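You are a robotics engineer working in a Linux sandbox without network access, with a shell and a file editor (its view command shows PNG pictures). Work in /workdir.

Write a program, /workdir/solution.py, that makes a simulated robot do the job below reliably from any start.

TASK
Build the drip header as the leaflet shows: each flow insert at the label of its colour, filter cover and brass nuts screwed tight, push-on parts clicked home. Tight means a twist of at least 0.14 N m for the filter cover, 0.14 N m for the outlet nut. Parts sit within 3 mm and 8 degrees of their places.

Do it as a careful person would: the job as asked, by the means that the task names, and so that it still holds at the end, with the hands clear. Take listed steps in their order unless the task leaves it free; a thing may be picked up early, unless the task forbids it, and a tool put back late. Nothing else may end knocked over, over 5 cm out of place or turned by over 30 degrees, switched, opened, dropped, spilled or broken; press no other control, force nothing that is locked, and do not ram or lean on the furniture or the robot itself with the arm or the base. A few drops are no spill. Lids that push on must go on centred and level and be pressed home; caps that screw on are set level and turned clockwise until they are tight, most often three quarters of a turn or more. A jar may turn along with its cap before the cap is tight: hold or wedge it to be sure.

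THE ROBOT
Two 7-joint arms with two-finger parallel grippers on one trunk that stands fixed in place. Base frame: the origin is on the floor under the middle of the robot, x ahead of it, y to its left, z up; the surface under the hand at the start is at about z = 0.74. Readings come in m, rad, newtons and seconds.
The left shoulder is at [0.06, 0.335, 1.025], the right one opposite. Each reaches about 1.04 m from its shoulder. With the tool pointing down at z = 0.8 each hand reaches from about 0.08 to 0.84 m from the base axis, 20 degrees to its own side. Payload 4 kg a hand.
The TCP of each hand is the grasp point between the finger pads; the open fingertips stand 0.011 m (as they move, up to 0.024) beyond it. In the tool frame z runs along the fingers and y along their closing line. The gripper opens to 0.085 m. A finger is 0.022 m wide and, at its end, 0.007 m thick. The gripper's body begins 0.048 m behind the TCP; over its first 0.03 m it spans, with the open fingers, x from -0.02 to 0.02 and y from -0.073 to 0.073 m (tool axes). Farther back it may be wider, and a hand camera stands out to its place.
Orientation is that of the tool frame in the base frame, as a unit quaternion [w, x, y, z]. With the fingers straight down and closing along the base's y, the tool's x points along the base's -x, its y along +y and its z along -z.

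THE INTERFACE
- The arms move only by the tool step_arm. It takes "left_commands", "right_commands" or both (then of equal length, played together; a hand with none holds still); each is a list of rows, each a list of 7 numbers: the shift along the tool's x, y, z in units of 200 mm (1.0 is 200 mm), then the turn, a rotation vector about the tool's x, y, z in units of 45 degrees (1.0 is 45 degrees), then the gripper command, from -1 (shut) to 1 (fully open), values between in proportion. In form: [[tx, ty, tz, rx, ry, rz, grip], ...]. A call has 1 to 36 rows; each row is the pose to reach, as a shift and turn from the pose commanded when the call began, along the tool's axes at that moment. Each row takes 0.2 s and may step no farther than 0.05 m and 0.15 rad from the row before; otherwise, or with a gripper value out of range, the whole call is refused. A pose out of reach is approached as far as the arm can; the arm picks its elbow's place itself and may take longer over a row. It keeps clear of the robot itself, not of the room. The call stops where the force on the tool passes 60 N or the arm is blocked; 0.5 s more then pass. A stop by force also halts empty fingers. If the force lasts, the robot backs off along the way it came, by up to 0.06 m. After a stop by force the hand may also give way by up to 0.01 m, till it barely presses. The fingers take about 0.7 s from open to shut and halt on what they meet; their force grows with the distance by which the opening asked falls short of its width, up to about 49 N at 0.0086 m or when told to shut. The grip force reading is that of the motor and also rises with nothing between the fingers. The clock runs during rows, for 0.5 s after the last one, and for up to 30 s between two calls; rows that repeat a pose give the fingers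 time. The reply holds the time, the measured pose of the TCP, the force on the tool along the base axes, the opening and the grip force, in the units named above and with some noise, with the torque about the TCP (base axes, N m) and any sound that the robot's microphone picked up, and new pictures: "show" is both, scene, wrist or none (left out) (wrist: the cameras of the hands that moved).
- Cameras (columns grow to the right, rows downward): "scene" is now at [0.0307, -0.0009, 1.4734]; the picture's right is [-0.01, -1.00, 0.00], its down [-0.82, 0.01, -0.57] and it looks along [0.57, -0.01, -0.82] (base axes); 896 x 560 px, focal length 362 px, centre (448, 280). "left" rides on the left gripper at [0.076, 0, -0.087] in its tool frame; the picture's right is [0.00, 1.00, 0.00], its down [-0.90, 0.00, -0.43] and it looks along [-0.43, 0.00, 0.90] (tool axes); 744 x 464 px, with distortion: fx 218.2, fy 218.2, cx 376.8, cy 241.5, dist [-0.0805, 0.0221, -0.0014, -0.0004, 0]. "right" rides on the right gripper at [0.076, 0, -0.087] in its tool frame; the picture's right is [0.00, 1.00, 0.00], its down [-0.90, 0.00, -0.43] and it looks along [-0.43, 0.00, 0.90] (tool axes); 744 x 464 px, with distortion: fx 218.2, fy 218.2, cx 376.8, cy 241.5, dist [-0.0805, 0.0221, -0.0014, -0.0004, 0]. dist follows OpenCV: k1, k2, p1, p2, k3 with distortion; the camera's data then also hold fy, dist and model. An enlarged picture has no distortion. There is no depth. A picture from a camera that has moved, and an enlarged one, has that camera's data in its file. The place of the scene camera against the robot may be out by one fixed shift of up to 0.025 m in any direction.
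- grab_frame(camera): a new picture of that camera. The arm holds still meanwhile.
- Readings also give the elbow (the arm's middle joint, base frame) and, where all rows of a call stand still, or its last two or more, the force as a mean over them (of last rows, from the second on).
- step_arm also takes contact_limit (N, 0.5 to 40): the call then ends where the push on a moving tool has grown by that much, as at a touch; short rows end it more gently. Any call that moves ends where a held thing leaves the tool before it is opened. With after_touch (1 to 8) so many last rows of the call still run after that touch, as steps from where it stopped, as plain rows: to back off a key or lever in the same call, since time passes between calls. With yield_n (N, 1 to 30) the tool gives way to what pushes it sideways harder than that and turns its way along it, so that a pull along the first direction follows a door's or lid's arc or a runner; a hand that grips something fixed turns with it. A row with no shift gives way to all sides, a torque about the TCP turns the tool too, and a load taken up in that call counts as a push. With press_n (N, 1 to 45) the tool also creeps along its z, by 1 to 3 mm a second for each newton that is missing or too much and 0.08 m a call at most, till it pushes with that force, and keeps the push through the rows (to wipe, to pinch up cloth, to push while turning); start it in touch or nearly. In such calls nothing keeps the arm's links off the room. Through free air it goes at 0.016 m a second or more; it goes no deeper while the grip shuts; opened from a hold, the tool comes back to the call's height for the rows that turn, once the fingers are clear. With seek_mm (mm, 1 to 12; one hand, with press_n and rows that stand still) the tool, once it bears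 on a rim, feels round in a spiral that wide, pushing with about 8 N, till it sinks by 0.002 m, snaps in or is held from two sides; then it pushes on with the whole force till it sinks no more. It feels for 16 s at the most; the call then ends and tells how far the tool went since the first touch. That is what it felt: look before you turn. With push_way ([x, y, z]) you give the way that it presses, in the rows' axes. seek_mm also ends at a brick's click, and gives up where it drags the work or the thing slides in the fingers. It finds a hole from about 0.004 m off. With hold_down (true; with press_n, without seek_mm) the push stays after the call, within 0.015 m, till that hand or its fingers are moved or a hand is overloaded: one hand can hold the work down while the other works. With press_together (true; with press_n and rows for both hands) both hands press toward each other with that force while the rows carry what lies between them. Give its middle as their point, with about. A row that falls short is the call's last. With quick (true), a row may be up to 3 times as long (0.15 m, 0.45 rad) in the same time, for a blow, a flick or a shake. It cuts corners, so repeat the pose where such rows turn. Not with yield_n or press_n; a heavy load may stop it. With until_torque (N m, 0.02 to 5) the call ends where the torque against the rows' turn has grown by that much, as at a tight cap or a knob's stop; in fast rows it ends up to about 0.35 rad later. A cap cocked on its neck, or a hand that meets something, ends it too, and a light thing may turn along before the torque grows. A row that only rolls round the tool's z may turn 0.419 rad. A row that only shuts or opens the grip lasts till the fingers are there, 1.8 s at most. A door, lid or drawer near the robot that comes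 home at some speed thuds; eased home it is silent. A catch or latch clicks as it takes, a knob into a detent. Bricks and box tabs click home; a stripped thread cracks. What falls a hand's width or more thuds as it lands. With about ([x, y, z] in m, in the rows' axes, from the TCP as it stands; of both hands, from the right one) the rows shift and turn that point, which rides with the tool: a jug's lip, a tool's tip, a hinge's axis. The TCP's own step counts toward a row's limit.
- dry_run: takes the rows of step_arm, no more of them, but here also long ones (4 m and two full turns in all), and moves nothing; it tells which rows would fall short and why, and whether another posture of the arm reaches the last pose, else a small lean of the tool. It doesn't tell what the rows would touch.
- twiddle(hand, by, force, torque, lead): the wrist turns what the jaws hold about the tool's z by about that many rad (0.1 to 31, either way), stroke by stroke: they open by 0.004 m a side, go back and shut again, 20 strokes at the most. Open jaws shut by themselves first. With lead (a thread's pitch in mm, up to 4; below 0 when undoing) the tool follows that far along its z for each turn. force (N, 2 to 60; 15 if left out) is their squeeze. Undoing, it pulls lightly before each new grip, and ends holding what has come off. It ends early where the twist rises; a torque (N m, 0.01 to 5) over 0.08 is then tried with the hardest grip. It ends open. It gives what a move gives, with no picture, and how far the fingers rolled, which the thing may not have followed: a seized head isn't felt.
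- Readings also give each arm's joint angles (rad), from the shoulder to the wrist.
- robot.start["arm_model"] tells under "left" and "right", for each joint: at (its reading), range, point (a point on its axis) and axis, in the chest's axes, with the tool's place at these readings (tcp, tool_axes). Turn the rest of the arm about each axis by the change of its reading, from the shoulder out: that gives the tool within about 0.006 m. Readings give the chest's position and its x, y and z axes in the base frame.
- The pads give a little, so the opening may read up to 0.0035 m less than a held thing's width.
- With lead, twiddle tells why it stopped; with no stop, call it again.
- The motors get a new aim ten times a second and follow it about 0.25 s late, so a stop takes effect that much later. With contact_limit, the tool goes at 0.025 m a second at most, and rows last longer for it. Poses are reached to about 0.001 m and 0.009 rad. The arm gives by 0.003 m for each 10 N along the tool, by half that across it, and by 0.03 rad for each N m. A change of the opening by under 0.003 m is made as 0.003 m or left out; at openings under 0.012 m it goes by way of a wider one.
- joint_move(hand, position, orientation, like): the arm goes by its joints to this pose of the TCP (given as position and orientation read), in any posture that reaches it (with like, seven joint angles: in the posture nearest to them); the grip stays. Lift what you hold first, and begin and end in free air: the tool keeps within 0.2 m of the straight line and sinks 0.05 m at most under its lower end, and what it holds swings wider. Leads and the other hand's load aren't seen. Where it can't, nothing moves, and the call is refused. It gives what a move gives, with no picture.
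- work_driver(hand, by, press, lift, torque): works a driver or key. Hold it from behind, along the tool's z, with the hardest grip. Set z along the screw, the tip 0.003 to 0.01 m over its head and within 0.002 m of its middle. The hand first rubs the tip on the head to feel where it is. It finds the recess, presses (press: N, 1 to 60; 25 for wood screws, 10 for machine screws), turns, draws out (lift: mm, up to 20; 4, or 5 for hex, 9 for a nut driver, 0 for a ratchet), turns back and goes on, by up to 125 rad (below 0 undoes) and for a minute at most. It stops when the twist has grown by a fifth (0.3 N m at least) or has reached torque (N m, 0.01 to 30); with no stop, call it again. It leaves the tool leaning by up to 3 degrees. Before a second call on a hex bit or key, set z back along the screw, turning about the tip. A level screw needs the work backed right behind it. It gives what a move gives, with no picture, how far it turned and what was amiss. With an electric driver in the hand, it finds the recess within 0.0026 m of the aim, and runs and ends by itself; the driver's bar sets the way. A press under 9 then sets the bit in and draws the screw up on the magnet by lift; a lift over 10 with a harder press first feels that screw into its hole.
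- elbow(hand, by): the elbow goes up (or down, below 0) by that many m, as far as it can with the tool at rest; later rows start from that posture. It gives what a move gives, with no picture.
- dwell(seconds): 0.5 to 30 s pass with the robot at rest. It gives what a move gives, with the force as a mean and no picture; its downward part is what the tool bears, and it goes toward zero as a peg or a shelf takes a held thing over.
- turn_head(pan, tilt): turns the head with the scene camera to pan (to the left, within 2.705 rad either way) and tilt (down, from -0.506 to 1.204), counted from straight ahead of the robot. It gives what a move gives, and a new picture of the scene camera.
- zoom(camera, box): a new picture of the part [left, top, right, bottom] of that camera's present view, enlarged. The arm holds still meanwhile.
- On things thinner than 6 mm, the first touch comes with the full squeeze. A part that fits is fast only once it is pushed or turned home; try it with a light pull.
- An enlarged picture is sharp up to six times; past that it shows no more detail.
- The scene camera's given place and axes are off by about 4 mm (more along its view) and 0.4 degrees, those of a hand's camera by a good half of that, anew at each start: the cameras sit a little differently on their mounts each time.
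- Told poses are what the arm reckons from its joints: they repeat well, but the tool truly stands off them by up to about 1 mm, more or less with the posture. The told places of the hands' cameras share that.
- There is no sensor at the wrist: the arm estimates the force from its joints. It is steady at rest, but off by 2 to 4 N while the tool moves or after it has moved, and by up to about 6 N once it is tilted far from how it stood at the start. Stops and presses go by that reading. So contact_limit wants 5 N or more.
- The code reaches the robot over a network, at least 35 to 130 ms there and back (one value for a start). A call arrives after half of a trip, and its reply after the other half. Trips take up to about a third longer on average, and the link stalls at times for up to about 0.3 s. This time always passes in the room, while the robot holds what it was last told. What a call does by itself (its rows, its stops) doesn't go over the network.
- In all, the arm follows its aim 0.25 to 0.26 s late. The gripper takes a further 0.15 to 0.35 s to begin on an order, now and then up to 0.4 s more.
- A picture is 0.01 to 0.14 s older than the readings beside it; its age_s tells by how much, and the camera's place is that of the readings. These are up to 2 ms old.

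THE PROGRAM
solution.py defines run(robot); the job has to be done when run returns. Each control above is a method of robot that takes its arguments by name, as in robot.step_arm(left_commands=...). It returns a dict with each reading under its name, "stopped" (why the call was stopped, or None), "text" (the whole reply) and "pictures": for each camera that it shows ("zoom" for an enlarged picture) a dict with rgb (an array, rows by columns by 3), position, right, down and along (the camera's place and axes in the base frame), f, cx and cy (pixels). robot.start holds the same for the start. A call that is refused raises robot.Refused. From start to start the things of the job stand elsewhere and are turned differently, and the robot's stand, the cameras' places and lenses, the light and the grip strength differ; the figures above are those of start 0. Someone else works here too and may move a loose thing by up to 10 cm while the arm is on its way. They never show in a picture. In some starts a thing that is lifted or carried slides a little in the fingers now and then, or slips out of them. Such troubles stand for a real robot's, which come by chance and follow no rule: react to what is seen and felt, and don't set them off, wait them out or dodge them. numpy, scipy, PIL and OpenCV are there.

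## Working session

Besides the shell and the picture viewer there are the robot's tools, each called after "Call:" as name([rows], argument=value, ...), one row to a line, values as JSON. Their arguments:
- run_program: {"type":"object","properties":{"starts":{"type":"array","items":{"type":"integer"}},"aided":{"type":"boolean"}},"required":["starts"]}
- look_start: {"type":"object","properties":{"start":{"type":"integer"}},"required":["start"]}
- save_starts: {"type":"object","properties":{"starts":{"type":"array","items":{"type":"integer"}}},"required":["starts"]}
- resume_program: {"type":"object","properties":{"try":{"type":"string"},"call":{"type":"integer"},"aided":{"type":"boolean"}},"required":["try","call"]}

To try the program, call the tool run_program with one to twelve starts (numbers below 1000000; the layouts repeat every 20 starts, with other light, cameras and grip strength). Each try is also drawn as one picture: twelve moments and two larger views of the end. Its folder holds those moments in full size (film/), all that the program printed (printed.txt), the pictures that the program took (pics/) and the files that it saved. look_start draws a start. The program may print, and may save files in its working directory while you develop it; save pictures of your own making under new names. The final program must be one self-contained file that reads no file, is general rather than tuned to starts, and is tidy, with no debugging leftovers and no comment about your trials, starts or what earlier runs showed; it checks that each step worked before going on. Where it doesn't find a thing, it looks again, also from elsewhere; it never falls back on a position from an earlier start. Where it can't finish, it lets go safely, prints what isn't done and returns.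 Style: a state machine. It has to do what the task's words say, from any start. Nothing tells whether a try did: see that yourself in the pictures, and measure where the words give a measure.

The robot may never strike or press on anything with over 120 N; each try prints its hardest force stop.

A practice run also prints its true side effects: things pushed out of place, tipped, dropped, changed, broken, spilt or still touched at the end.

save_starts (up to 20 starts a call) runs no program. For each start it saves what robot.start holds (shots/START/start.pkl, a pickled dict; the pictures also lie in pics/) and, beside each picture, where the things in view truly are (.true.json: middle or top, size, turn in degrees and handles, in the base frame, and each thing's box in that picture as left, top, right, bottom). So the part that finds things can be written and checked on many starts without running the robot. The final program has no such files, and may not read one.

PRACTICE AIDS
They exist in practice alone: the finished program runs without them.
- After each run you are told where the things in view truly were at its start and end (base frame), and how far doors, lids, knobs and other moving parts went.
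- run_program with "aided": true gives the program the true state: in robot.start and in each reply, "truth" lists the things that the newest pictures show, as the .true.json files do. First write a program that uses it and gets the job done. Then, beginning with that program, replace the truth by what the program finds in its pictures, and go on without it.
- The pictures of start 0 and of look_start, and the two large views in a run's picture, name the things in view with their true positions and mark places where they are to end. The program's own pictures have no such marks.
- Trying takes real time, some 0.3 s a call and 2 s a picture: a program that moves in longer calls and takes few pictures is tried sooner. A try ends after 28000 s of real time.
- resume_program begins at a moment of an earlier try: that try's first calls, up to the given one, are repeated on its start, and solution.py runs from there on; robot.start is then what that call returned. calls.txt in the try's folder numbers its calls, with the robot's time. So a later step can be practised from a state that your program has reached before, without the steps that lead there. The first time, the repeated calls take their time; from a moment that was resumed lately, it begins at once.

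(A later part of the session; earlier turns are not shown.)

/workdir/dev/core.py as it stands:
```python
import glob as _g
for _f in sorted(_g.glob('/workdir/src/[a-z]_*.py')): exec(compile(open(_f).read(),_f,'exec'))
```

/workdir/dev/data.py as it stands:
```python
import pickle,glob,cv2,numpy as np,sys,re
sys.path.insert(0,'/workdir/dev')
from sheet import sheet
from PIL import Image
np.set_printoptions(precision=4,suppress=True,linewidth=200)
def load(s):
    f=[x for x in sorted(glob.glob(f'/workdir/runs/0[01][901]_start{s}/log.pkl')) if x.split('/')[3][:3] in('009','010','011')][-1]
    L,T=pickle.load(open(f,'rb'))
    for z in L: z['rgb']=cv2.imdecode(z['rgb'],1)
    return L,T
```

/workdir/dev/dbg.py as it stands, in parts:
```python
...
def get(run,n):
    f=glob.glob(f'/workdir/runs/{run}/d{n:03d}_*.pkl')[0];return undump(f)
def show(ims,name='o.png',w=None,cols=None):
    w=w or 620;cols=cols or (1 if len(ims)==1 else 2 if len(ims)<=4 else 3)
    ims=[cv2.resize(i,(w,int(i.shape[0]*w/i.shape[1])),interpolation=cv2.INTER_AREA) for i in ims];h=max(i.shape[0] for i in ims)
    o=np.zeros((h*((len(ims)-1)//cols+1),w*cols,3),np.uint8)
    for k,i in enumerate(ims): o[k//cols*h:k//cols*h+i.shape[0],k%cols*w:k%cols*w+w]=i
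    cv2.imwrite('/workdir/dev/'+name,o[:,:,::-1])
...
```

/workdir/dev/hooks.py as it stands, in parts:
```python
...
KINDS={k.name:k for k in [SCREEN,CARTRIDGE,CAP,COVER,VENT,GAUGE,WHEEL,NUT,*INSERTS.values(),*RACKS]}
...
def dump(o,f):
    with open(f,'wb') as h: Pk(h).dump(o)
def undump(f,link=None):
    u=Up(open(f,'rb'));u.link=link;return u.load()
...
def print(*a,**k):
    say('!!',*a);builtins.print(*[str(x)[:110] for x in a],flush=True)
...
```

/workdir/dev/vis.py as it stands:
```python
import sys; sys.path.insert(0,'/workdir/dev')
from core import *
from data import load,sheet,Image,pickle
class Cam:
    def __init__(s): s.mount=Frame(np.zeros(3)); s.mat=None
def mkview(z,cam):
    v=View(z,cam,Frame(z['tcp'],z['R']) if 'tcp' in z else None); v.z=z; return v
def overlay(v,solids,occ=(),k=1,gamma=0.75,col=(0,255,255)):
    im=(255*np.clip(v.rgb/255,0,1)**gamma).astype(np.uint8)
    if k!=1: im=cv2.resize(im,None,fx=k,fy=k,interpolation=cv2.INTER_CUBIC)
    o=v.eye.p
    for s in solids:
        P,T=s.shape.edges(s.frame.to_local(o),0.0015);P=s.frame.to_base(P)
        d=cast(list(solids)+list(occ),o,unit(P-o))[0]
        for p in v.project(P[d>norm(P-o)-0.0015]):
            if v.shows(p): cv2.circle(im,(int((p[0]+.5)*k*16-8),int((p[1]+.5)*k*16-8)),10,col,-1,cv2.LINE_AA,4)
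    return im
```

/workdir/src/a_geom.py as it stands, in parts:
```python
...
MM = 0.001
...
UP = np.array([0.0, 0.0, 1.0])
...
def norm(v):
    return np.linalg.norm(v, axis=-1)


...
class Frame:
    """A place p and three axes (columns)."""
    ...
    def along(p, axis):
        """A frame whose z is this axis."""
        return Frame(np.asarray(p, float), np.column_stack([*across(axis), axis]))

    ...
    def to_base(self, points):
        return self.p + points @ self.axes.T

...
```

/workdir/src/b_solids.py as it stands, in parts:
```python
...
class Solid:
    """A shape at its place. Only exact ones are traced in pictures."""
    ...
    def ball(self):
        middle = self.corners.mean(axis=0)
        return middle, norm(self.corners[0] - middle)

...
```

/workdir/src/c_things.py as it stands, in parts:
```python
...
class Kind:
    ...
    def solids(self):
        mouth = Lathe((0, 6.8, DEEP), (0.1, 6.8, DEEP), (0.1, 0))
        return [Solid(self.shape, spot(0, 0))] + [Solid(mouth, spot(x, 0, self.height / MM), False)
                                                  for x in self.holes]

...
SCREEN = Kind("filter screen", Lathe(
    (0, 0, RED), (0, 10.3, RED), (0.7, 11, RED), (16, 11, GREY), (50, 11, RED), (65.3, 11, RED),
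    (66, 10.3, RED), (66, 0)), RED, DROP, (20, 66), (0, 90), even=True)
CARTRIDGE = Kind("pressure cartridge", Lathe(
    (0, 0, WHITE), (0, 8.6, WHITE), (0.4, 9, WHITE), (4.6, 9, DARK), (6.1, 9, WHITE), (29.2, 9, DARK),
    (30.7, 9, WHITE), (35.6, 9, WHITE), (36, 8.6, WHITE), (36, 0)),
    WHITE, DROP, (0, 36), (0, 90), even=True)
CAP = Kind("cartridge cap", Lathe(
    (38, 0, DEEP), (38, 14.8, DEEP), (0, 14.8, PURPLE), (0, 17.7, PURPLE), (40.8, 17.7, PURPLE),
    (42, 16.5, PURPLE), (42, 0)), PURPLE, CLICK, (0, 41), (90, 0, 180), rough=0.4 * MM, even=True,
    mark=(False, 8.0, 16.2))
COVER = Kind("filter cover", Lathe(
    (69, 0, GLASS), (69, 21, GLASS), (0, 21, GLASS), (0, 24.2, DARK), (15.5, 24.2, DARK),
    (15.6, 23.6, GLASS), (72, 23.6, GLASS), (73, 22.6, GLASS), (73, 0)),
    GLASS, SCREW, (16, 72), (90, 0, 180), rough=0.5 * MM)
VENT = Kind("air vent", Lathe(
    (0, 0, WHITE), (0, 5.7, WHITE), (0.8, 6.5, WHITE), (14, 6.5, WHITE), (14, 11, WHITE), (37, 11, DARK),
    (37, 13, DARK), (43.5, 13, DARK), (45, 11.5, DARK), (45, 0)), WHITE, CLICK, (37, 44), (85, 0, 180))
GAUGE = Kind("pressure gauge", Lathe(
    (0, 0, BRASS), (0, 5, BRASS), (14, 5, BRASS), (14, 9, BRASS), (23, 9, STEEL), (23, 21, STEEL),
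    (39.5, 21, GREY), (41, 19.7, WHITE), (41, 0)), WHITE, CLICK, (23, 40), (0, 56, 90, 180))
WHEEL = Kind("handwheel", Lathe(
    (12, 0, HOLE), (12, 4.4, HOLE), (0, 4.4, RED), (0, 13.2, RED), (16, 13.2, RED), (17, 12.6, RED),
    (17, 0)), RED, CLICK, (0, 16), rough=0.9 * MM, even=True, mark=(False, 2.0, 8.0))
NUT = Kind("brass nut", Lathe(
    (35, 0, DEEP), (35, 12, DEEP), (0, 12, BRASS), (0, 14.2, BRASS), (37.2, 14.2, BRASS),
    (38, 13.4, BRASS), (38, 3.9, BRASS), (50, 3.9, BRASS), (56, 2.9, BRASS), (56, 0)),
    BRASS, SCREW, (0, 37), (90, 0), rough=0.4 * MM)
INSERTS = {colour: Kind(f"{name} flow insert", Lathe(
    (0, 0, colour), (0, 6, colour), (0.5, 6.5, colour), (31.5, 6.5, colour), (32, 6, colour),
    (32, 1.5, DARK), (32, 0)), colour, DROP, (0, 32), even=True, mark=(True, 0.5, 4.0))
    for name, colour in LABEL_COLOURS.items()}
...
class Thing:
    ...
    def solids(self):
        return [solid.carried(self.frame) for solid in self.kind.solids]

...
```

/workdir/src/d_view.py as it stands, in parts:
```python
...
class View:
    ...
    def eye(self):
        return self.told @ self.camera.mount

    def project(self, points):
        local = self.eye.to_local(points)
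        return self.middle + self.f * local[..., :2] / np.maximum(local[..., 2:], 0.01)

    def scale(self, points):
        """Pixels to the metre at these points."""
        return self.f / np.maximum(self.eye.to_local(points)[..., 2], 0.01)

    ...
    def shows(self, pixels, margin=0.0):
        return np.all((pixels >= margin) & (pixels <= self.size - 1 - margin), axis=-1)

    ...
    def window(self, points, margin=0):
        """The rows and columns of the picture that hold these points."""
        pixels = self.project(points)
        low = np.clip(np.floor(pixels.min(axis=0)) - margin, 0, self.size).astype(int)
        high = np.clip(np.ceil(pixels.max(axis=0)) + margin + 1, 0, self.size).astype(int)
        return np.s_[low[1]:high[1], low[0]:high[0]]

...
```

```bash
cd /workdir && for s in 0 2 3 5; do echo "=== $s"; cut -c1-200 runs/015_start$s/log.txt | grep -v "stroke\|letgo\|eased\| seat \[" | grep -B7 -A5 '!! [A-Z_]*:' | head -70; done
```

```text
=== 0
[327 641s]   touch True 0.75
[328 643s]   press 25.0 0.25 
[329 646s]   heard snap
[329 646s]   press 36.0 -2.45 snap
[334 653s]   inspect #29 dz 0.9 f0.43
[336 659s]   update #30 14 -> 14
[336 659s] GRASP handwheel left lean 0  looks 1 (0.438,0.087,0.771) q63 t0 r0 s0.90 -> (0.677,0.024,0.819) q237 t0 r0 s0.59 seat 
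[348 675s] !! BRING: the left arm was stopped: stopped in row 7 (left hand): the held thing left the tool; the commanded pose is now the measured one
[348 675s] RECOVER
[354 683s] !! RECOVER: the handwheel did not touch the mat
[362 696s] SURVEY
[366 696s]   update #31 13 -> 14 new ['handwheel[490.  18. 748.]l180']
[368 709s]   update #32 14 -> 14
[368 709s] GRASP handwheel left lean 0  looks 1 (0.417,-0.103,0.771) q156 t0 r0 s0.93 -> (0.677,0.024,0.819) q237 t0 r0 s0.59 seat 
[385 732s]   held #33 [ 2.5   0.36 -1.49] -2.2deg f0.83 w26.0
--
[646 1151s] SET_DOWN
[647 1151s]   held #58 [ 1.02  0.7  -0.95] -0.5deg f0.68 w12.4
[652 1157s]   down -1.13
[656 1163s]   update #59 11 -> 11
[656 1163s] GRASP orange flow insert right lean 0  looks 1 (0.435,-0.044,0.778) q247 t0 r0 s0.83 -> (0.390,0.025,0.778) q58 t0 r0 s0.87 mat 
[669 1187s] SET_DOWN
[670 1187s]   held #60 [ 0.9  -0.84 -2.68] 0.3deg f0.70 w12.4
[675 1193s] !! SET_DOWN: the orange flow insert did not touch the mat
[675 1193s] RECOVER
[683 1208s]   down -2.19
[686 1217s] SURVEY
[690 1217s]   update #61 11 -> 11
[692 1228s]   update #62 11 -> 11
=== 2
[850 1576s] SET_DOWN
[851 1576s]   held #72 [ 0.47 -1.01 -1.47] 0.0deg f0.85 w28.6
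[856 1582s]   down -0.32
[860 1589s]   update #73 3 -> 3
[860 1589s] GRASP brass nut right lean 91  looks 1 (0.440,-0.204,0.768) q201 t-36 r-0 s0.92 -> (0.441,0.179,0.779) q308 t55 r0 s0.90 mat 
[873 1611s] SET_DOWN
[874 1611s]   held #74 [ 0.58 -0.77 -1.33] 0.5deg f0.70 w28.9
[879 1617s] !! SET_DOWN: the brass nut did not touch the mat
[879 1617s] RECOVER
[886 1629s]   down -0.87
[889 1637s] SURVEY
[893 1637s]   update #75 3 -> 3
[895 1646s]   update #76 3 -> 3
=== 3
[66 137s]   seek -1.64  [0.0007, -0.0003, -0.0115]

[70 145s]   inspect #4 dz 0.1 f0.80
[73 154s]   update #5 19 -> 19
[73 154s] GRASP pressure cartridge left lean 0  looks 1 (0.417,-0.014,0.785) q74 t0 r0 s0.82 -> (0.722,0.110,0.835) q304 t0 r0 s0.86 seat 
[92 184s]   held #6 [ 0.48  0.44 -2.24] 0.6deg f0.64 w17.8
[97 191s]   touch False -1.91
[97 191s] !! INSERT: the pressure cartridge did not go into its socket
[97 191s] RECOVER
[101 203s] SURVEY
[105 203s]   update #7 19 -> 19
[107 218s]   update #8 19 -> 19
[107 218s] GRASP pressure cartridge left lean 0  looks 1 (0.722,0.111,0.833) q124 t0 r0 s0.76 -> (0.722,0.110,0.835) q304 t0 r0 s0.86 seat 
[125 244s]   held #9 [-0.12  0.46  0.2 ] 0.4deg f0.58 w17.8
[130 251s]   touch False -1.74
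[130 251s] !! INSERT: the pressure cartridge did not go into its socket
[130 251s] RECOVER
[134 263s] SURVEY
[138 263s]   update #10 19 -> 19
[140 277s]   update #11 19 -> 19
[140 277s] GRASP pressure cartridge left lean 0  looks 1 (0.722,0.111,0.834) q124 t-0 r0 s0.78 -> (0.722,0.110,0.835) q304 t0 r0 s0.86 seat 
=== 5
[346 640s]   heard snap
[346 640s]   press 36.0 -11.53 snap
[351 649s]   inspect #31 dz -1.2 f0.92
[354 663s]   update #32 13 -> 13
[354 663s] GRASP handwheel right lean 0  looks 1 (0.687,-0.170,0.773) q251 t10 r0 s0.57 -> (0.672,0.065,0.820) q143 t10 r0 s0.68 seat 
[371 685s]   held #33 [ 1.78  0.45 -4.26] -3.2deg f0.88 w27.6
[376 691s]   touch False -2.07
[376 691s] !! INSERT: the handwheel did not go into its socket
[376 691s] RECOVER
[379 702s] SURVEY
[383 702s]   update #34 13 -> 13
[385 714s]   update #35 13 -> 13
[385 714s] GRASP handwheel left lean 1  looks 1 (0.676,0.065,0.816) q144 t-0 r-0 s0.53 -> (0.676,0.065,0.819) q144 t0 r0 s0.52 seat 
--
[438 789s]   touch True 0.03
[439 791s]   press 25.0 -1.27 
[440 793s]   heard snap
[440 793s]   press 36.0 -24.07 snap
[445 803s]   inspect #40 dz -1.1 f0.91
[449 817s]   update #41 11 -> 11
[449 817s] GRASP handwheel right lean 0  looks 1 (0.319,-0.284,0.770) q176 t-20 r0 s0.79 -> (0.679,-0.062,0.818) q108 t-20 r0 s0.68 seat 
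[461 832s] !! BRING: the right arm was stopped: stopped in row 9 (right hand): the held thing left the tool; the commanded pose is now the measured one
[461 832s] RECOVER
[467 841s]   down -4.06
[470 848s] SURVEY
[474 848s]   update #42 11 -> 11 lost ['handwheel'] new ['handwheel[ 423. -225.  748.]l180']
[474 848s] !! PLAN: there is no way to take the handwheel
[474 848s] RECOVER
[474 848s] SURVEY
[478 848s]   update #43 11 -> 11
[478 848s] !! PLAN: there is no way to take the handwheel
[478 848s] RECOVER
[478 848s] SURVEY
[482 848s]   update #44 11 -> 11
[482 848s] !! PLAN: there is no way to take the handwheel
[482 848s] RECOVER
[482 848s] SURVEY
[486 848s]   update #45 11 -> 11
[486 848s] !! PLAN: there is no way to take the handwheel
[486 848s] RECOVER
[486 848s] SURVEY
[490 848s]   update #46 11 -> 11
[490 848s] !! PLAN: there is no way to take the handwheel
[490 848s] RECOVER
[490 848s] SURVEY
[494 848s]   update #47 11 -> 11
[494 848s] !! PLAN: there is no way to take the handwheel
[494 848s] RECOVER
[494 848s] FINISH
[494 848s] !! Not done: handwheel (click home), blue flow insert (drop in), yellow flow insert (drop in), green flow insert (drop in), orange flow insert (drop in), brass nut (screw tight), brass nut 
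[494 848s] !! END real 778 cpu 83 troubles 8
```

```bash
cd /workdir && cat dev/dbg.py; grep -h "heard" runs/015_start*/log.txt | awk '{$1="";$2="";print}' | sort | uniq -c
```

```text
import sys,glob; sys.path.insert(0,'/workdir/dev')
from vis import *
OPT={}
exec(open('/workdir/dev/hooks.py').read())
def get(run,n):
    f=glob.glob(f'/workdir/runs/{run}/d{n:03d}_*.pkl')[0];return undump(f)
def show(ims,name='o.png',w=None,cols=None):
    w=w or 620;cols=cols or (1 if len(ims)==1 else 2 if len(ims)<=4 else 3)
    ims=[cv2.resize(i,(w,int(i.shape[0]*w/i.shape[1])),interpolation=cv2.INTER_AREA) for i in ims];h=max(i.shape[0] for i in ims)
    o=np.zeros((h*((len(ims)-1)//cols+1),w*cols,3),np.uint8)
    for k,i in enumerate(ims): o[k//cols*h:k//cols*h+i.shape[0],k%cols*w:k%cols*w+w]=i
    cv2.imwrite('/workdir/dev/'+name,o[:,:,::-1])
def pic(run,n,redo=True):
    d=get(run,n);W,T,v=d[:3]
    if isinstance(d[3],bool):
        if redo: W.update(v,d[3])
        im=overlay(v,[t.solid for t in W.things],W.fixed())
        if d[3]: im=im[130:900,100:1700].copy()
    else: im=overlay(v,[(d[4] if isinstance(d[4],Thing) else d[3]).solid],W.fixed()+v.hand)
    cv2.putText(im,f'{run} #{n}',(5,20),0,.6,(255,255,255),2);return im
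if __name__=='__main__':
    run=None;ims=[]
    for a in sys.argv[1:]:
        if '_' in a: run=a if a.endswith('/') else a;continue
        ims.append(pic(run,int(a)))
    show(ims,w=1500 if len(ims)==1 and ims[0].shape[1]>1000 else 744 if len(ims)<=2 else 560)
      2   heard pop
     34   heard snap
```

```bash
cd /workdir && export OMP_NUM_THREADS=1 OPENBLAS_NUM_THREADS=1; grep -h -B6 -A3 "heard pop" runs/015_start*/log.txt | cut -c1-160; cat > dev/heldstat.py <<'E'
from dbg import *
import glob,sys
from collections import defaultdict
rows=defaultdict(list)
for run in sys.argv[1:]:
  for f in sorted(glob.glob(f'/workdir/runs/{run}/d*_held.pkl')):
    W,T,v,t,s,P,w=undump(f)
    if not T: continue
    tr=[x for x in T if 'middle' in x]
    best=min(tr,key=lambda x:norm(np.array(x['middle'])-t.middle))
    m=np.array(best['middle'])
    if norm(m-t.middle)>.012: continue
    # header truth offset
    ax=np.column_stack([np.cross(P.axes[:,1],t.frame.z),P.axes[:,1],t.frame.z])
    rows[t.kind.name.split()[-1]+(' lying' if t.lean>45 else '')].append([*((m-t.middle)@ax/MM),*((m-s.middle)@ax/MM)])
for k,r in rows.items():
    r=np.array(r);print(f'{k:16s}',len(r),'truth-pred',r[:,:3].mean(0),'sd',r[:,:3].std(0),' truth-fit',r[:,3:].mean(0),'sd',r[:,3:].std(0))
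print(T[0])
E
cd dev; python3 heldstat.py '015_start*'
```

```text
[408 764s]   seat [-0.03 -0.4  -0.13] 0.7
[413 771s]   touch True -0.73
[414 773s]   press 25.0 -1.23 
[415 775s]   press 36.0 -2.43 
[416 777s]   heard snap
[416 777s]   press 45.0 -10.43 snap
[417 780s]   heard pop
[417 780s]   eased [1.3, 0.7, 8.8] -9.13
[419 783s]   letgo [-2.3 -1.4 -2.9]
[421 788s]   seat [ 0.03 -0.09  0.03] 0.58
--
[402 732s]   held #36 [ 1.59  0.79 -0.08] -2.8deg f0.95 w27.2
[402 732s]   seat [-0.1  -0.13 -0.19] 0.73
[407 738s]   touch True 7.33
[408 740s]   press 25.0 -3.97 
[409 743s]   heard snap
[409 743s]   press 36.0 -8.97 snap
[410 745s]   heard pop
[410 745s]   eased [2.1, -2.7, 1.0] -8.07
[412 748s]   letgo [ 0.4  1.  -0. ]
[414 752s]   seat [ 0.14  0.04 -0.32] 0.58Traceback (most recent call last):
  File "/workdir/dev/heldstat.py", line 10, in <module>
    best=min(tr,key=lambda x:norm(np.array(x['middle'])-t.middle))
ValueError: min() iterable argument is empty
```

```bash
cd /workdir/dev && export OMP_NUM_THREADS=1 OPENBLAS_NUM_THREADS=1; python3 - <<'E'
from dbg import *
d=get('015_start1',29);T=d[1]
print(type(T),len(T))
for x in (T if isinstance(T,list) else T.items()): print(str(x)[:600])
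E
```

```text
Traceback (most recent call last):
  File "<stdin>", line 3, in <module>
  File "<string>", line 38, in print
  File "<string>", line 36, in say
AttributeError: 'NoneType' object has no attribute 'link'
```

```bash
cd /workdir/dev && export OMP_NUM_THREADS=1 OPENBLAS_NUM_THREADS=1; sed -i "s#^exec(open('/workdir/dev/hooks.py').read())#exec(open('/workdir/dev/hooks.py').read());print=builtins.print#" dbg.py; python3 - <<'E'
from dbg import *
d=get('015_start1',29);T=d[1]
print(type(T),len(T))
for x in (T if isinstance(T,list) else T.items()): print(str(x)[:400])
E
```

```text
<class 'list'> 16
{'name': 'filter screen', 'centre': [0.722, 0.17, 0.825], 'size': [0.022, 0.022, 0.066], 'yaw': -163.0, 'tilt': 0, 'foot_top_z': [0.792, 0.858]}
{'name': 'pressure cartridge', 'centre': [0.722, 0.11, 0.808], 'size': [0.018, 0.018, 0.036], 'yaw': 62.0, 'tilt': 0, 'foot_top_z': [0.79, 0.826]}
{'name': 'blue flow insert', 'centre': [0.462, 0.028, 0.756], 'size': [0.013, 0.013, 0.032], 'yaw': -163.0, 'tilt': 0, 'foot_top_z': [0.74, 0.772]}
{'name': 'yellow flow insert', 'centre': [0.584, 0.252, 0.756], 'size': [0.013, 0.013, 0.032], 'yaw': -70.0, 'tilt': 0, 'foot_top_z': [0.74, 0.772]}
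{'name': 'green flow insert', 'centre': [0.488, -0.023, 0.756], 'size': [0.013, 0.013, 0.032], 'yaw': 117.0, 'tilt': 0, 'foot_top_z': [0.74, 0.772]}
{'name': 'orange flow insert', 'centre': [0.538, 0.191, 0.762], 'size': [0.013, 0.013, 0.032], 'yaw': -87.0, 'tilt': 0, 'foot_top_z': [0.746, 0.778]}
{'name': 'filter cover', 'centre': [0.722, 0.17, 0.829], 'size': [0.049, 0.047, 0.073], 'yaw': 136.0, 'tilt': 0, 'foot_top_z': [0.792, 0.865]}
{'name': 'cartridge cap', 'centre': [0.722, 0.11, 0.811], 'size': [0.036, 0.034, 0.042], 'yaw': 150.0, 'tilt': 0, 'foot_top_z': [0.79, 0.832]}
{'name': 'pressure gauge', 'centre': [0.722, -0.015, 0.809], 'size': [0.042, 0.042, 0.041], 'yaw': 54.0, 'tilt': 0, 'foot_top_z': [0.789, 0.83]}
{'name': 'air vent', 'centre': [0.722, -0.135, 0.811], 'size': [0.026, 0.026, 0.045], 'yaw': 104.0, 'tilt': 0, 'foot_top_z': [0.789, 0.834]}
{'name': 'valve handwheel', 'centre': [0.35, -0.093, 0.748], 'size': [0.028, 0.026, 0.017], 'yaw': -37.0, 'tilt': 0, 'foot_top_z': [0.74, 0.757]}
{'name': 'valve handwheel', 'centre': [0.674, 0.074, 0.817], 'size': [0.028, 0.026, 0.017], 'yaw': -4.0, 'tilt': 0, 'foot_top_z': [0.808, 0.826]}
{'name': 'valve handwheel', 'centre': [0.67, -0.323, 0.748], 'size': [0.028, 0.026, 0.017], 'yaw': -170.0, 'tilt': 0, 'foot_top_z': [0.74, 0.757]}
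{'name': 'valve handwheel', 'centre': [0.499, -0.137, 0.748], 'size': [0.028, 0.026, 0.017], 'yaw': -102.0, 'tilt': 0, 'foot_top_z': [0.74, 0.757]}
{'name': 'outlet nut', 'centre': [0.562, -0.114, 0.754], 'size': [0.029, 0.028, 0.056], 'yaw': 31.0, 'tilt': 90, 'foot_top_z': [0.74, 0.768]}
{'name': 'outlet nut', 'centre': [0.505, -0.216, 0.754], 'size': [0.029, 0.028, 0.056], 'yaw': 56.0, 'tilt': 90, 'foot_top_z': [0.74, 0.768]}
```

```bash
cd /workdir/dev && export OMP_NUM_THREADS=1 OPENBLAS_NUM_THREADS=1; sed -i "s/'middle'/'centre'/g" heldstat.py; sed -i '$d' heldstat.py; python3 heldstat.py '015_start*'; python3 - <<'E'
from dbg import *
for run,n in (('015_start0',32),('015_start5',43),('015_start4',19),('015_start4',21),('015_start4',25)):
    T=get(run,n)[1]
    print(run,n,[(x['centre'],x['tilt'],x['size']) for x in T if ('wheel' in x['name'] and run[-1]!='4') or ('cover' in x['name'] and run[-1]=='4')])
E
grep -v "stroke\|letgo\|eased\| seat \[" ../runs/015_start4/log.txt | sed -n 18,60p | cut -c1-170
```

```text
screen           6 truth-pred [-0.47 -0.09 -0.14] sd [0.54 0.36 0.28]  truth-fit [-1.01 -0.15  1.39] sd [0.35 0.43 0.41]
cartridge        8 truth-pred [0.23 0.21 0.29] sd [0.86 0.31 1.09]  truth-fit [-0.37  0.    1.1 ] sd [0.74 0.6  1.15]
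cap lying        3 truth-pred [-0.2  -0.01  0.52] sd [0.62 0.33 0.18]  truth-fit [-0.11 -0.51  0.53] sd [0.43 0.46 0.08]
cap              12 truth-pred [-0.32  0.07  0.5 ] sd [1.01 0.47 0.77]  truth-fit [-0.23 -0.02  0.53] sd [0.41 0.51 0.66]
cover            24 truth-pred [-0.45 -0.06  1.39] sd [1.94 0.52 3.88]  truth-fit [ 0.16 -0.24 -2.32] sd [1.5 0.6 1.1]
vent             5 truth-pred [-0.09  0.15  1.55] sd [0.92 0.26 0.93]  truth-fit [-0.01  0.07  1.56] sd [0.96 0.62 0.87]
gauge            5 truth-pred [-0.94  0.34 -0.1 ] sd [0.78 0.33 1.  ]  truth-fit [-0.65  0.5   0.26] sd [0.7  0.53 0.6 ]
handwheel        19 truth-pred [ 1.33 -0.02  0.2 ] sd [1.14 0.83 1.15]  truth-fit [-0.47 -0.05  2.26] sd [0.93 0.69 0.74]
insert           32 truth-pred [ 0.26 -0.09  0.13] sd [0.93 0.75 0.57]  truth-fit [-0.56 -0.1   1.24] sd [0.73 0.39 0.87]
cover lying      10 truth-pred [-0.41  0.08  1.14] sd [0.92 0.37 0.53]  truth-fit [-0.26  0.32 -0.92] sd [0.81 0.58 0.93]
nut              18 truth-pred [0.   0.03 1.04] sd [1.24 0.62 0.82]  truth-fit [-0.66  0.17  1.78] sd [1.02 0.62 0.85]
vent lying       2 truth-pred [ 0.27 -0.04  0.44] sd [0.75 0.41 0.21]  truth-fit [ 0.49 -0.19  0.68] sd [0.24 0.06 0.22]
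nut lying        1 truth-pred [ 0.42 -0.16 -1.43] sd [0. 0. 0.]  truth-fit [-0.07  0.85  0.04] sd [0. 0. 0.]
015_start0 32 [([0.489, 0.018, 0.748], 180, [0.028, 0.026, 0.017]), ([0.729, -0.304, 0.748], 0, [0.028, 0.026, 0.017]), ([0.713, -0.231, 0.748], 0, [0.028, 0.026, 0.017]), ([0.416, -0.101, 0.748], 0, [0.028, 0.026, 0.017])]
015_start5 43 [([0.676, 0.065, 0.798], 0, [0.028, 0.026, 0.017]), ([0.676, 0.005, 0.796], 0, [0.028, 0.026, 0.017]), ([0.424, -0.226, 0.748], 180, [0.028, 0.026, 0.017]), ([0.676, 0.125, 0.796], 0, [0.028, 0.026, 0.017])]
015_start4 19 [([0.419, -0.222, 0.776], 0, [0.049, 0.047, 0.073])]
015_start4 21 [([0.451, 0.146, 0.763], 90, [0.049, 0.047, 0.073])]
015_start4 25 [([0.45, 0.144, 0.785], 90, [0.049, 0.047, 0.073])]
[116 234s]   held #9 [ 1.26  0.2  -1.15] 0.3deg f0.90 w36.0
[121 238s]   held #10 [ 0.28 -0.29  0.45] 0.0deg f0.88 w36.0
[126 245s]   touch True 0.16
[127 247s]   heard snap
[127 247s]   press 25.0 -1.44 snap
[132 255s]   inspect #11 dz -0.4 f0.96
[135 271s]   update #12 17 -> 17
[135 271s] GRASP filter cover left lean 92  looks 1 (0.461,0.241,0.775) q201 t-47 r-0 s0.71 -> (0.429,-0.211,0.793) q60 t45 r0 s0.83 mat 
[148 295s] SET_DOWN
[149 295s]   held #13 [-0.5   0.53  2.16] 0.3deg f0.66 w48.9
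[154 300s]   down 3.54
[158 306s]   update #14 17 -> 17
[158 306s] GRASP filter cover left lean 180  looks 1 (0.427,-0.213,0.777) q57 t50 r0 s0.86 -> (0.450,0.140,0.777) q210 t-40 r0 s0.52 mat 
[172 333s] SET_DOWN
[173 333s]   held #15 [-2.14 -0.27  2.6 ] 2.8deg f0.37 w48.9
[178 338s]   down -0.88
[183 352s]   update #16 17 -> 17
[186 363s]   update #17 17 -> 17
[186 363s] GRASP filter cover left lean 87  looks 2 (0.471,0.161,0.778) q210 t-42 r-0 s0.52 -> (0.429,-0.211,0.811) q62 t45 r0 s0.82 mat 
[197 385s] SET_DOWN
[198 385s]   held #18 [0.81 0.7  9.87] -3.5deg f0.76 w48.9
[203 390s]   down 3.07
[207 396s]   update #19 17 -> 17
[207 396s] GRASP filter cover left lean 180  looks 1 (0.427,-0.213,0.777) q57 t50 r0 s0.86 -> (0.450,0.145,0.777) q210 t-40 r0 s0.52 mat 
[217 418s] SET_DOWN
[218 418s]   held #20 [-1.34 -0.38  2.83] 2.7deg f0.39 w48.9
[223 424s]   down 0.0
[228 438s]   update #21 17 -> 17 lost ['orange flow insert'] new ['orange flow insert[647. 162. 746.]l89']
[231 450s]   update #22 17 -> 17
[231 450s] GRASP filter cover left lean 87  looks 2 (0.466,0.162,0.777) q208 t-47 r-0 s0.59 -> (0.428,-0.212,0.805) q65 t40 r0 s0.79 mat 
[244 474s] SET_DOWN
[245 474s]   held #23 [0.84 0.43 9.73] -3.1deg f0.73 w48.9
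[250 479s]   down 3.23
[254 485s]   update #24 17 -> 17
[254 485s] GRASP filter cover left lean 180  looks 1 (0.429,-0.213,0.777) q57 t50 r0 s0.86 -> (0.450,0.145,0.777) q210 t-40 r0 s0.52 mat 
[268 510s] SET_DOWN
[269 510s]   held #25 [-0.35 -0.22  2.53] -0.3deg f0.33 w48.9
[274 516s]   down -0.9
[279 530s]   update #26 17 -> 17
[282 541s]   update #27 17 -> 17
[282 541s] GRASP filter cover left lean 88  looks 2 (0.466,0.162,0.776) q208 t-48 r-0 s0.60 -> (0.428,-0.212,0.805) q65 t40 r0 s0.79 mat 
[295 565s] SET_DOWN
[296 565s]   held #28 [0.73 0.27 9.96] -2.7deg f0.81 w48.9
```

```bash
cd /workdir/dev && export OMP_NUM_THREADS=1 OPENBLAS_NUM_THREADS=1; cat vis.py; cat ba.py; cat >> dbg.py <<'E'
def crop(v,point,half,size=360,solids=None,others=()):
    im=overlay(v,solids,others) if solids else np.clip(v.rgb,0,255).astype(np.uint8)
    k=im.shape[1]/v.rgb.shape[1];c=(v.project(point)+.5)*k-.5;r=half*v.scale(point)*k
    M=np.array([[size/2/r,0,size/2-c[0]*size/2/r],[0,size/2/r,size/2-c[1]*size/2/r]])
    return cv2.warpAffine(im,M,(size,size),flags=cv2.INTER_CUBIC)
E
python3 - <<'E'
from dbg import *
ims=[]
for run,n in (('015_start1',28),('015_start1',31),('015_start1',29),('015_start1',32),('015_start1',30),('015_start1',36),('015_start0',31),('015_start0',32)):
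    d=get(run,n);W,T,v=d[:3]
    ws=[np.array(x['centre']) for x in T if 'wheel' in x['name']]
    p=min(ws,key=lambda p:norm(v.project(p)-v.size/2)) if n!=31 or run[-1]=='1' else np.array([.489,.018,.748])
    ims.append(crop(v,p,.025))
show(ims,w=360,cols=4)
E
```

```text
import sys; sys.path.insert(0,'/workdir/dev')
from core import *
from data import load,sheet,Image,pickle
class Cam:
    def __init__(s): s.mount=Frame(np.zeros(3)); s.mat=None
def mkview(z,cam):
    v=View(z,cam,Frame(z['tcp'],z['R']) if 'tcp' in z else None); v.z=z; return v
def overlay(v,solids,occ=(),k=1,gamma=0.75,col=(0,255,255)):
    im=(255*np.clip(v.rgb/255,0,1)**gamma).astype(np.uint8)
    if k!=1: im=cv2.resize(im,None,fx=k,fy=k,interpolation=cv2.INTER_CUBIC)
    o=v.eye.p
    for s in solids:
        P,T=s.shape.edges(s.frame.to_local(o),0.0015);P=s.frame.to_base(P)
        d=cast(list(solids)+list(occ),o,unit(P-o))[0]
        for p in v.project(P[d>norm(P-o)-0.0015]):
            if v.shows(p): cv2.circle(im,(int((p[0]+.5)*k*16-8),int((p[1]+.5)*k*16-8)),10,col,-1,cv2.LINE_AA,4)
    return im
from calh import *
def model_ba(build,P,free,items,iters=4,spacing=2*MM,spans=(4,2,1,1),prior=3.0,verbose=True):
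    """items: list of dict(view,frame,twists,others)"""
    P=dict(P); P0=dict(P)
    for it in range(iters):
        S=build(P); SS=[build({**P,k:P[k]+1e-3}) for k in free]
        A=np.eye(len(free))/prior**2; b=-np.array([P[k]-P0[k] for k in free])/prior**2; qs=[];rs=[]
        for I in items:
            v=I['view']; I['frame'],q=fit(S,I['frame'],I['twists'],[v],I.get('others',()),span=I.get('span',1.5*MM),spacing=spacing); I['span']=1.5*MM; I['q']=q; qs.append(q)
            if q<I.get('qmin',0.3): continue
            pl=[s.carried(I['frame']) for s in S]; t=Trace(v,pl,I.get('others',()),spans[it]*MM,spacing)
            base=t._edge_points(pl,spacing)[0]; keep=v.shows(v.project(base),3.0); J=[]
            for S2 in SS:
                p2=t._edge_points([s.carried(I['frame']) for s in S2],spacing)[0]
                J.append(dot(v.project(p2[keep][t.source])-t.pixels,t.normals)*1e3 if len(p2)==len(base) else np.zeros(len(t.points)))
            J=np.array(J).T; K=t.rates(I['twists'],t.points.mean(0))
            tg,h=t.pull(np.zeros(len(J)),spans[it]*MM/2.5); h=h/1.5
            rs.append(np.sqrt((h*tg**2).sum()/h.sum()))
            KK=np.linalg.inv((K.T*h)@K+np.eye(K.shape[1])); JK=(J.T*h)@K
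            A+=(J.T*h)@J-JK@KK@JK.T; b+=(J.T*h)@tg-JK@KK@((K.T*h)@tg)
        d=np.linalg.solve(A,b)
        for k,x in zip(free,d): P[k]+=x
        if verbose: print(it,'q',np.round(np.percentile(qs,[5,50]),2),'rms',round(np.mean(rs),2),'step',np.abs(d).max().round(2),flush=True)
    sd=np.sqrt(np.diag(np.linalg.inv(A)))
    print(' '.join(f"{k}={P[k]:.2f}"+('?' if s>0.15 else '') for k,s in zip(free,sd)))
    return P
def cal(s,h):
    p,R,mp,mR,mat=pickle.load(open(f'/workdir/dev/cal_{s}_{h}.pkl','rb')); c=Camera(); c.mount=Frame(mp,mR); c.mat=mat; return c,Frame(p,R)
STARTS=[0,1,2,4,5,7,8,9,12,14,16,17,18,19]
if __name__=='__main__':
    items=[]
    for s in STARTS[:8]:
        L,T=load(s)
        for h in HANDS:
            c,H=cal(s,h)
            for z in [z for z in L if z['hand']==h and z['tag']=='board'][(s%2)::2]:
                items.append(dict(view=mk(z,c),frame=H,twists=freedom(np.eye(3)*.0003,np.eye(3)*.002)))
    L=pickle.load(open('/workdir/runs/005_start0/log.pkl','rb'))
    for z in L:
        if z['tag'].startswith('hdr'):
            c,H=cal(0,z['hand']); items.append(dict(view=mk(z,c),frame=H,twists=freedom(np.eye(3)*.0007,np.eye(3)*.003)))
    free=[k for k in HP if k not in('bz','ov2','s_ch')]
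    P=model_ba(header,HP,free,items,iters=5,spans=(5,3,2,1,1),spacing=3*MM)
    pickle.dump(P,open('hp.pkl','wb'))
```

View /workdir/dev/o.png

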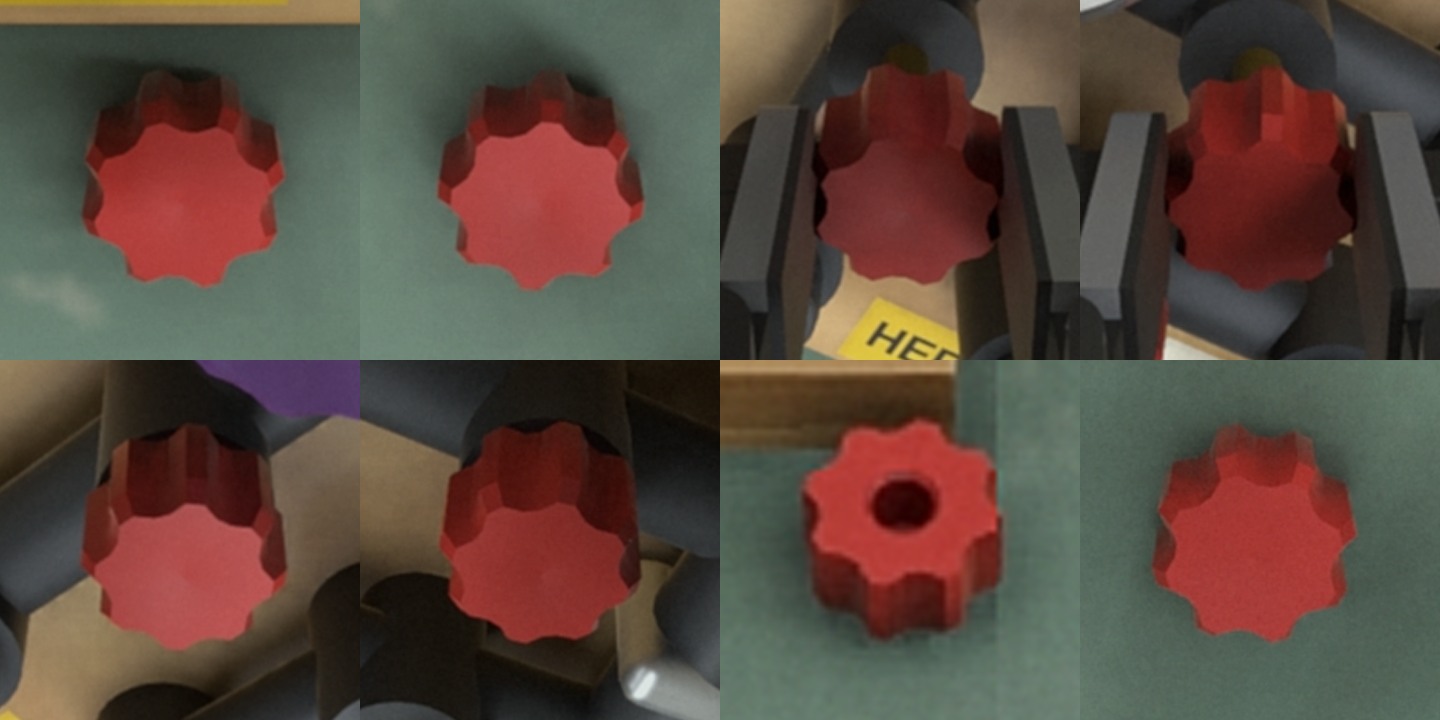

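```bash
cd /workdir/dev && export OMP_NUM_THREADS=1 OPENBLAS_NUM_THREADS=1; cat > pairs.py <<'E'
from dbg import *
import glob
TN={'valve handwheel':'handwheel','outlet nut':'brass nut'}
def pairs(kind,runs=('015_start*',),tags=('upd','held','insp'),scene=False):
    out=[]
    for run in runs:
      for f in sorted(glob.glob(f'/workdir/runs/{run}/d*.pkl')):
        tag=f[:-4].split('_')[-1]
        if tag not in tags: continue
        d=undump(f);W,T,v=d[:3]
        if not T or (tag=='upd' and d[3]!=scene): continue
        for x in T:
            if KINDS.get(TN.get(x['name'],x['name'])) is not kind and not(kind.name.endswith('insert') and x['name'].endswith('insert')): continue
            k=KINDS[TN.get(x['name'],x['name'])]
            c=np.array(x['centre'])
            if not v.shows(v.project(c),40) or (not scene and norm(c-v.eye.p)>.24): continue
            mine=[t for t in W.things+([d[4]] if tag=='held' else [d[3]] if tag=='insp' else []) if t.kind is k and norm(t.middle-c)<.012]
            if x['tilt']<2 or x['tilt']>178: z=UP*(1 if x['tilt']<90 else -1)
            elif mine: z=mine[0].frame.z
            else: continue
            fr=Frame.along(c-k.height/2*z,z)
            oth=[s for s in W.solids() if not(s.shape is k.shape and norm(s.ball[0]-c)<.012)]
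            oth=[s for s in oth if norm(s.ball[0]-c)<s.ball[1]+.12]
            w=v.window(Solid(k.shape,fr).corners,60)
            cut=v.cut(w);cut.rgb=cut.rgb.copy()
            held=tag=='held' and norm(d[4].middle-c)<.012
            out.append(dict(view=cut,frame=fr,others=oth,tilt=x['tilt'],kind=k,name=f.split('/')[-2][:3]+f.split('/')[-2][9:]+'#'+f.split('/')[-1][1:4],held=held,onmat=x['foot_top_z'][0]<.742))
    return out
def cached(kind,**k):
    f=f'/workdir/dev/pairs_{kind.name.split()[-1]}.pkl'
    if not os.path.exists(f) or k: dump(pairs(kind,**k),f)
    return undump(f)
def sheet(P,size=300,cols=5,over=True,shape=None):
    ims=[]
    for I in P:
        k=I['kind'];im=crop(I['view'],I['frame'].to_base(k.middle),max(k.height,k.width)*.62,size,[Solid(shape or k.shape,I['frame'])] if over else None,I['others']+I['view'].hand)
        cv2.putText(im,I['name'],(3,14),0,.45,(255,255,255),1);ims.append(im)
    show(ims,w=size,cols=cols)
if __name__=='__main__':
    for k in (WHEEL,COVER,VENT,GAUGE,NUT,CAP,SCREEN,CARTRIDGE,INSERTS[BLUE]): print(k.name,len(cached(k)),flush=True)
E
time python3 pairs.py; python3 - <<'E'
from pairs import *
P=cached(COVER);sheet(P[::max(len(P)//12,1)][:12],size=370,cols=4)
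E
```

```text
handwheel 255
filter cover 79
air vent 33
pressure gauge 51
brass nut 85
cartridge cap 55
filter screen 53
pressure cartridge 65
blue flow insert 230
real	0m40.788s
user	0m39.870s
sys	0m0.723s
```

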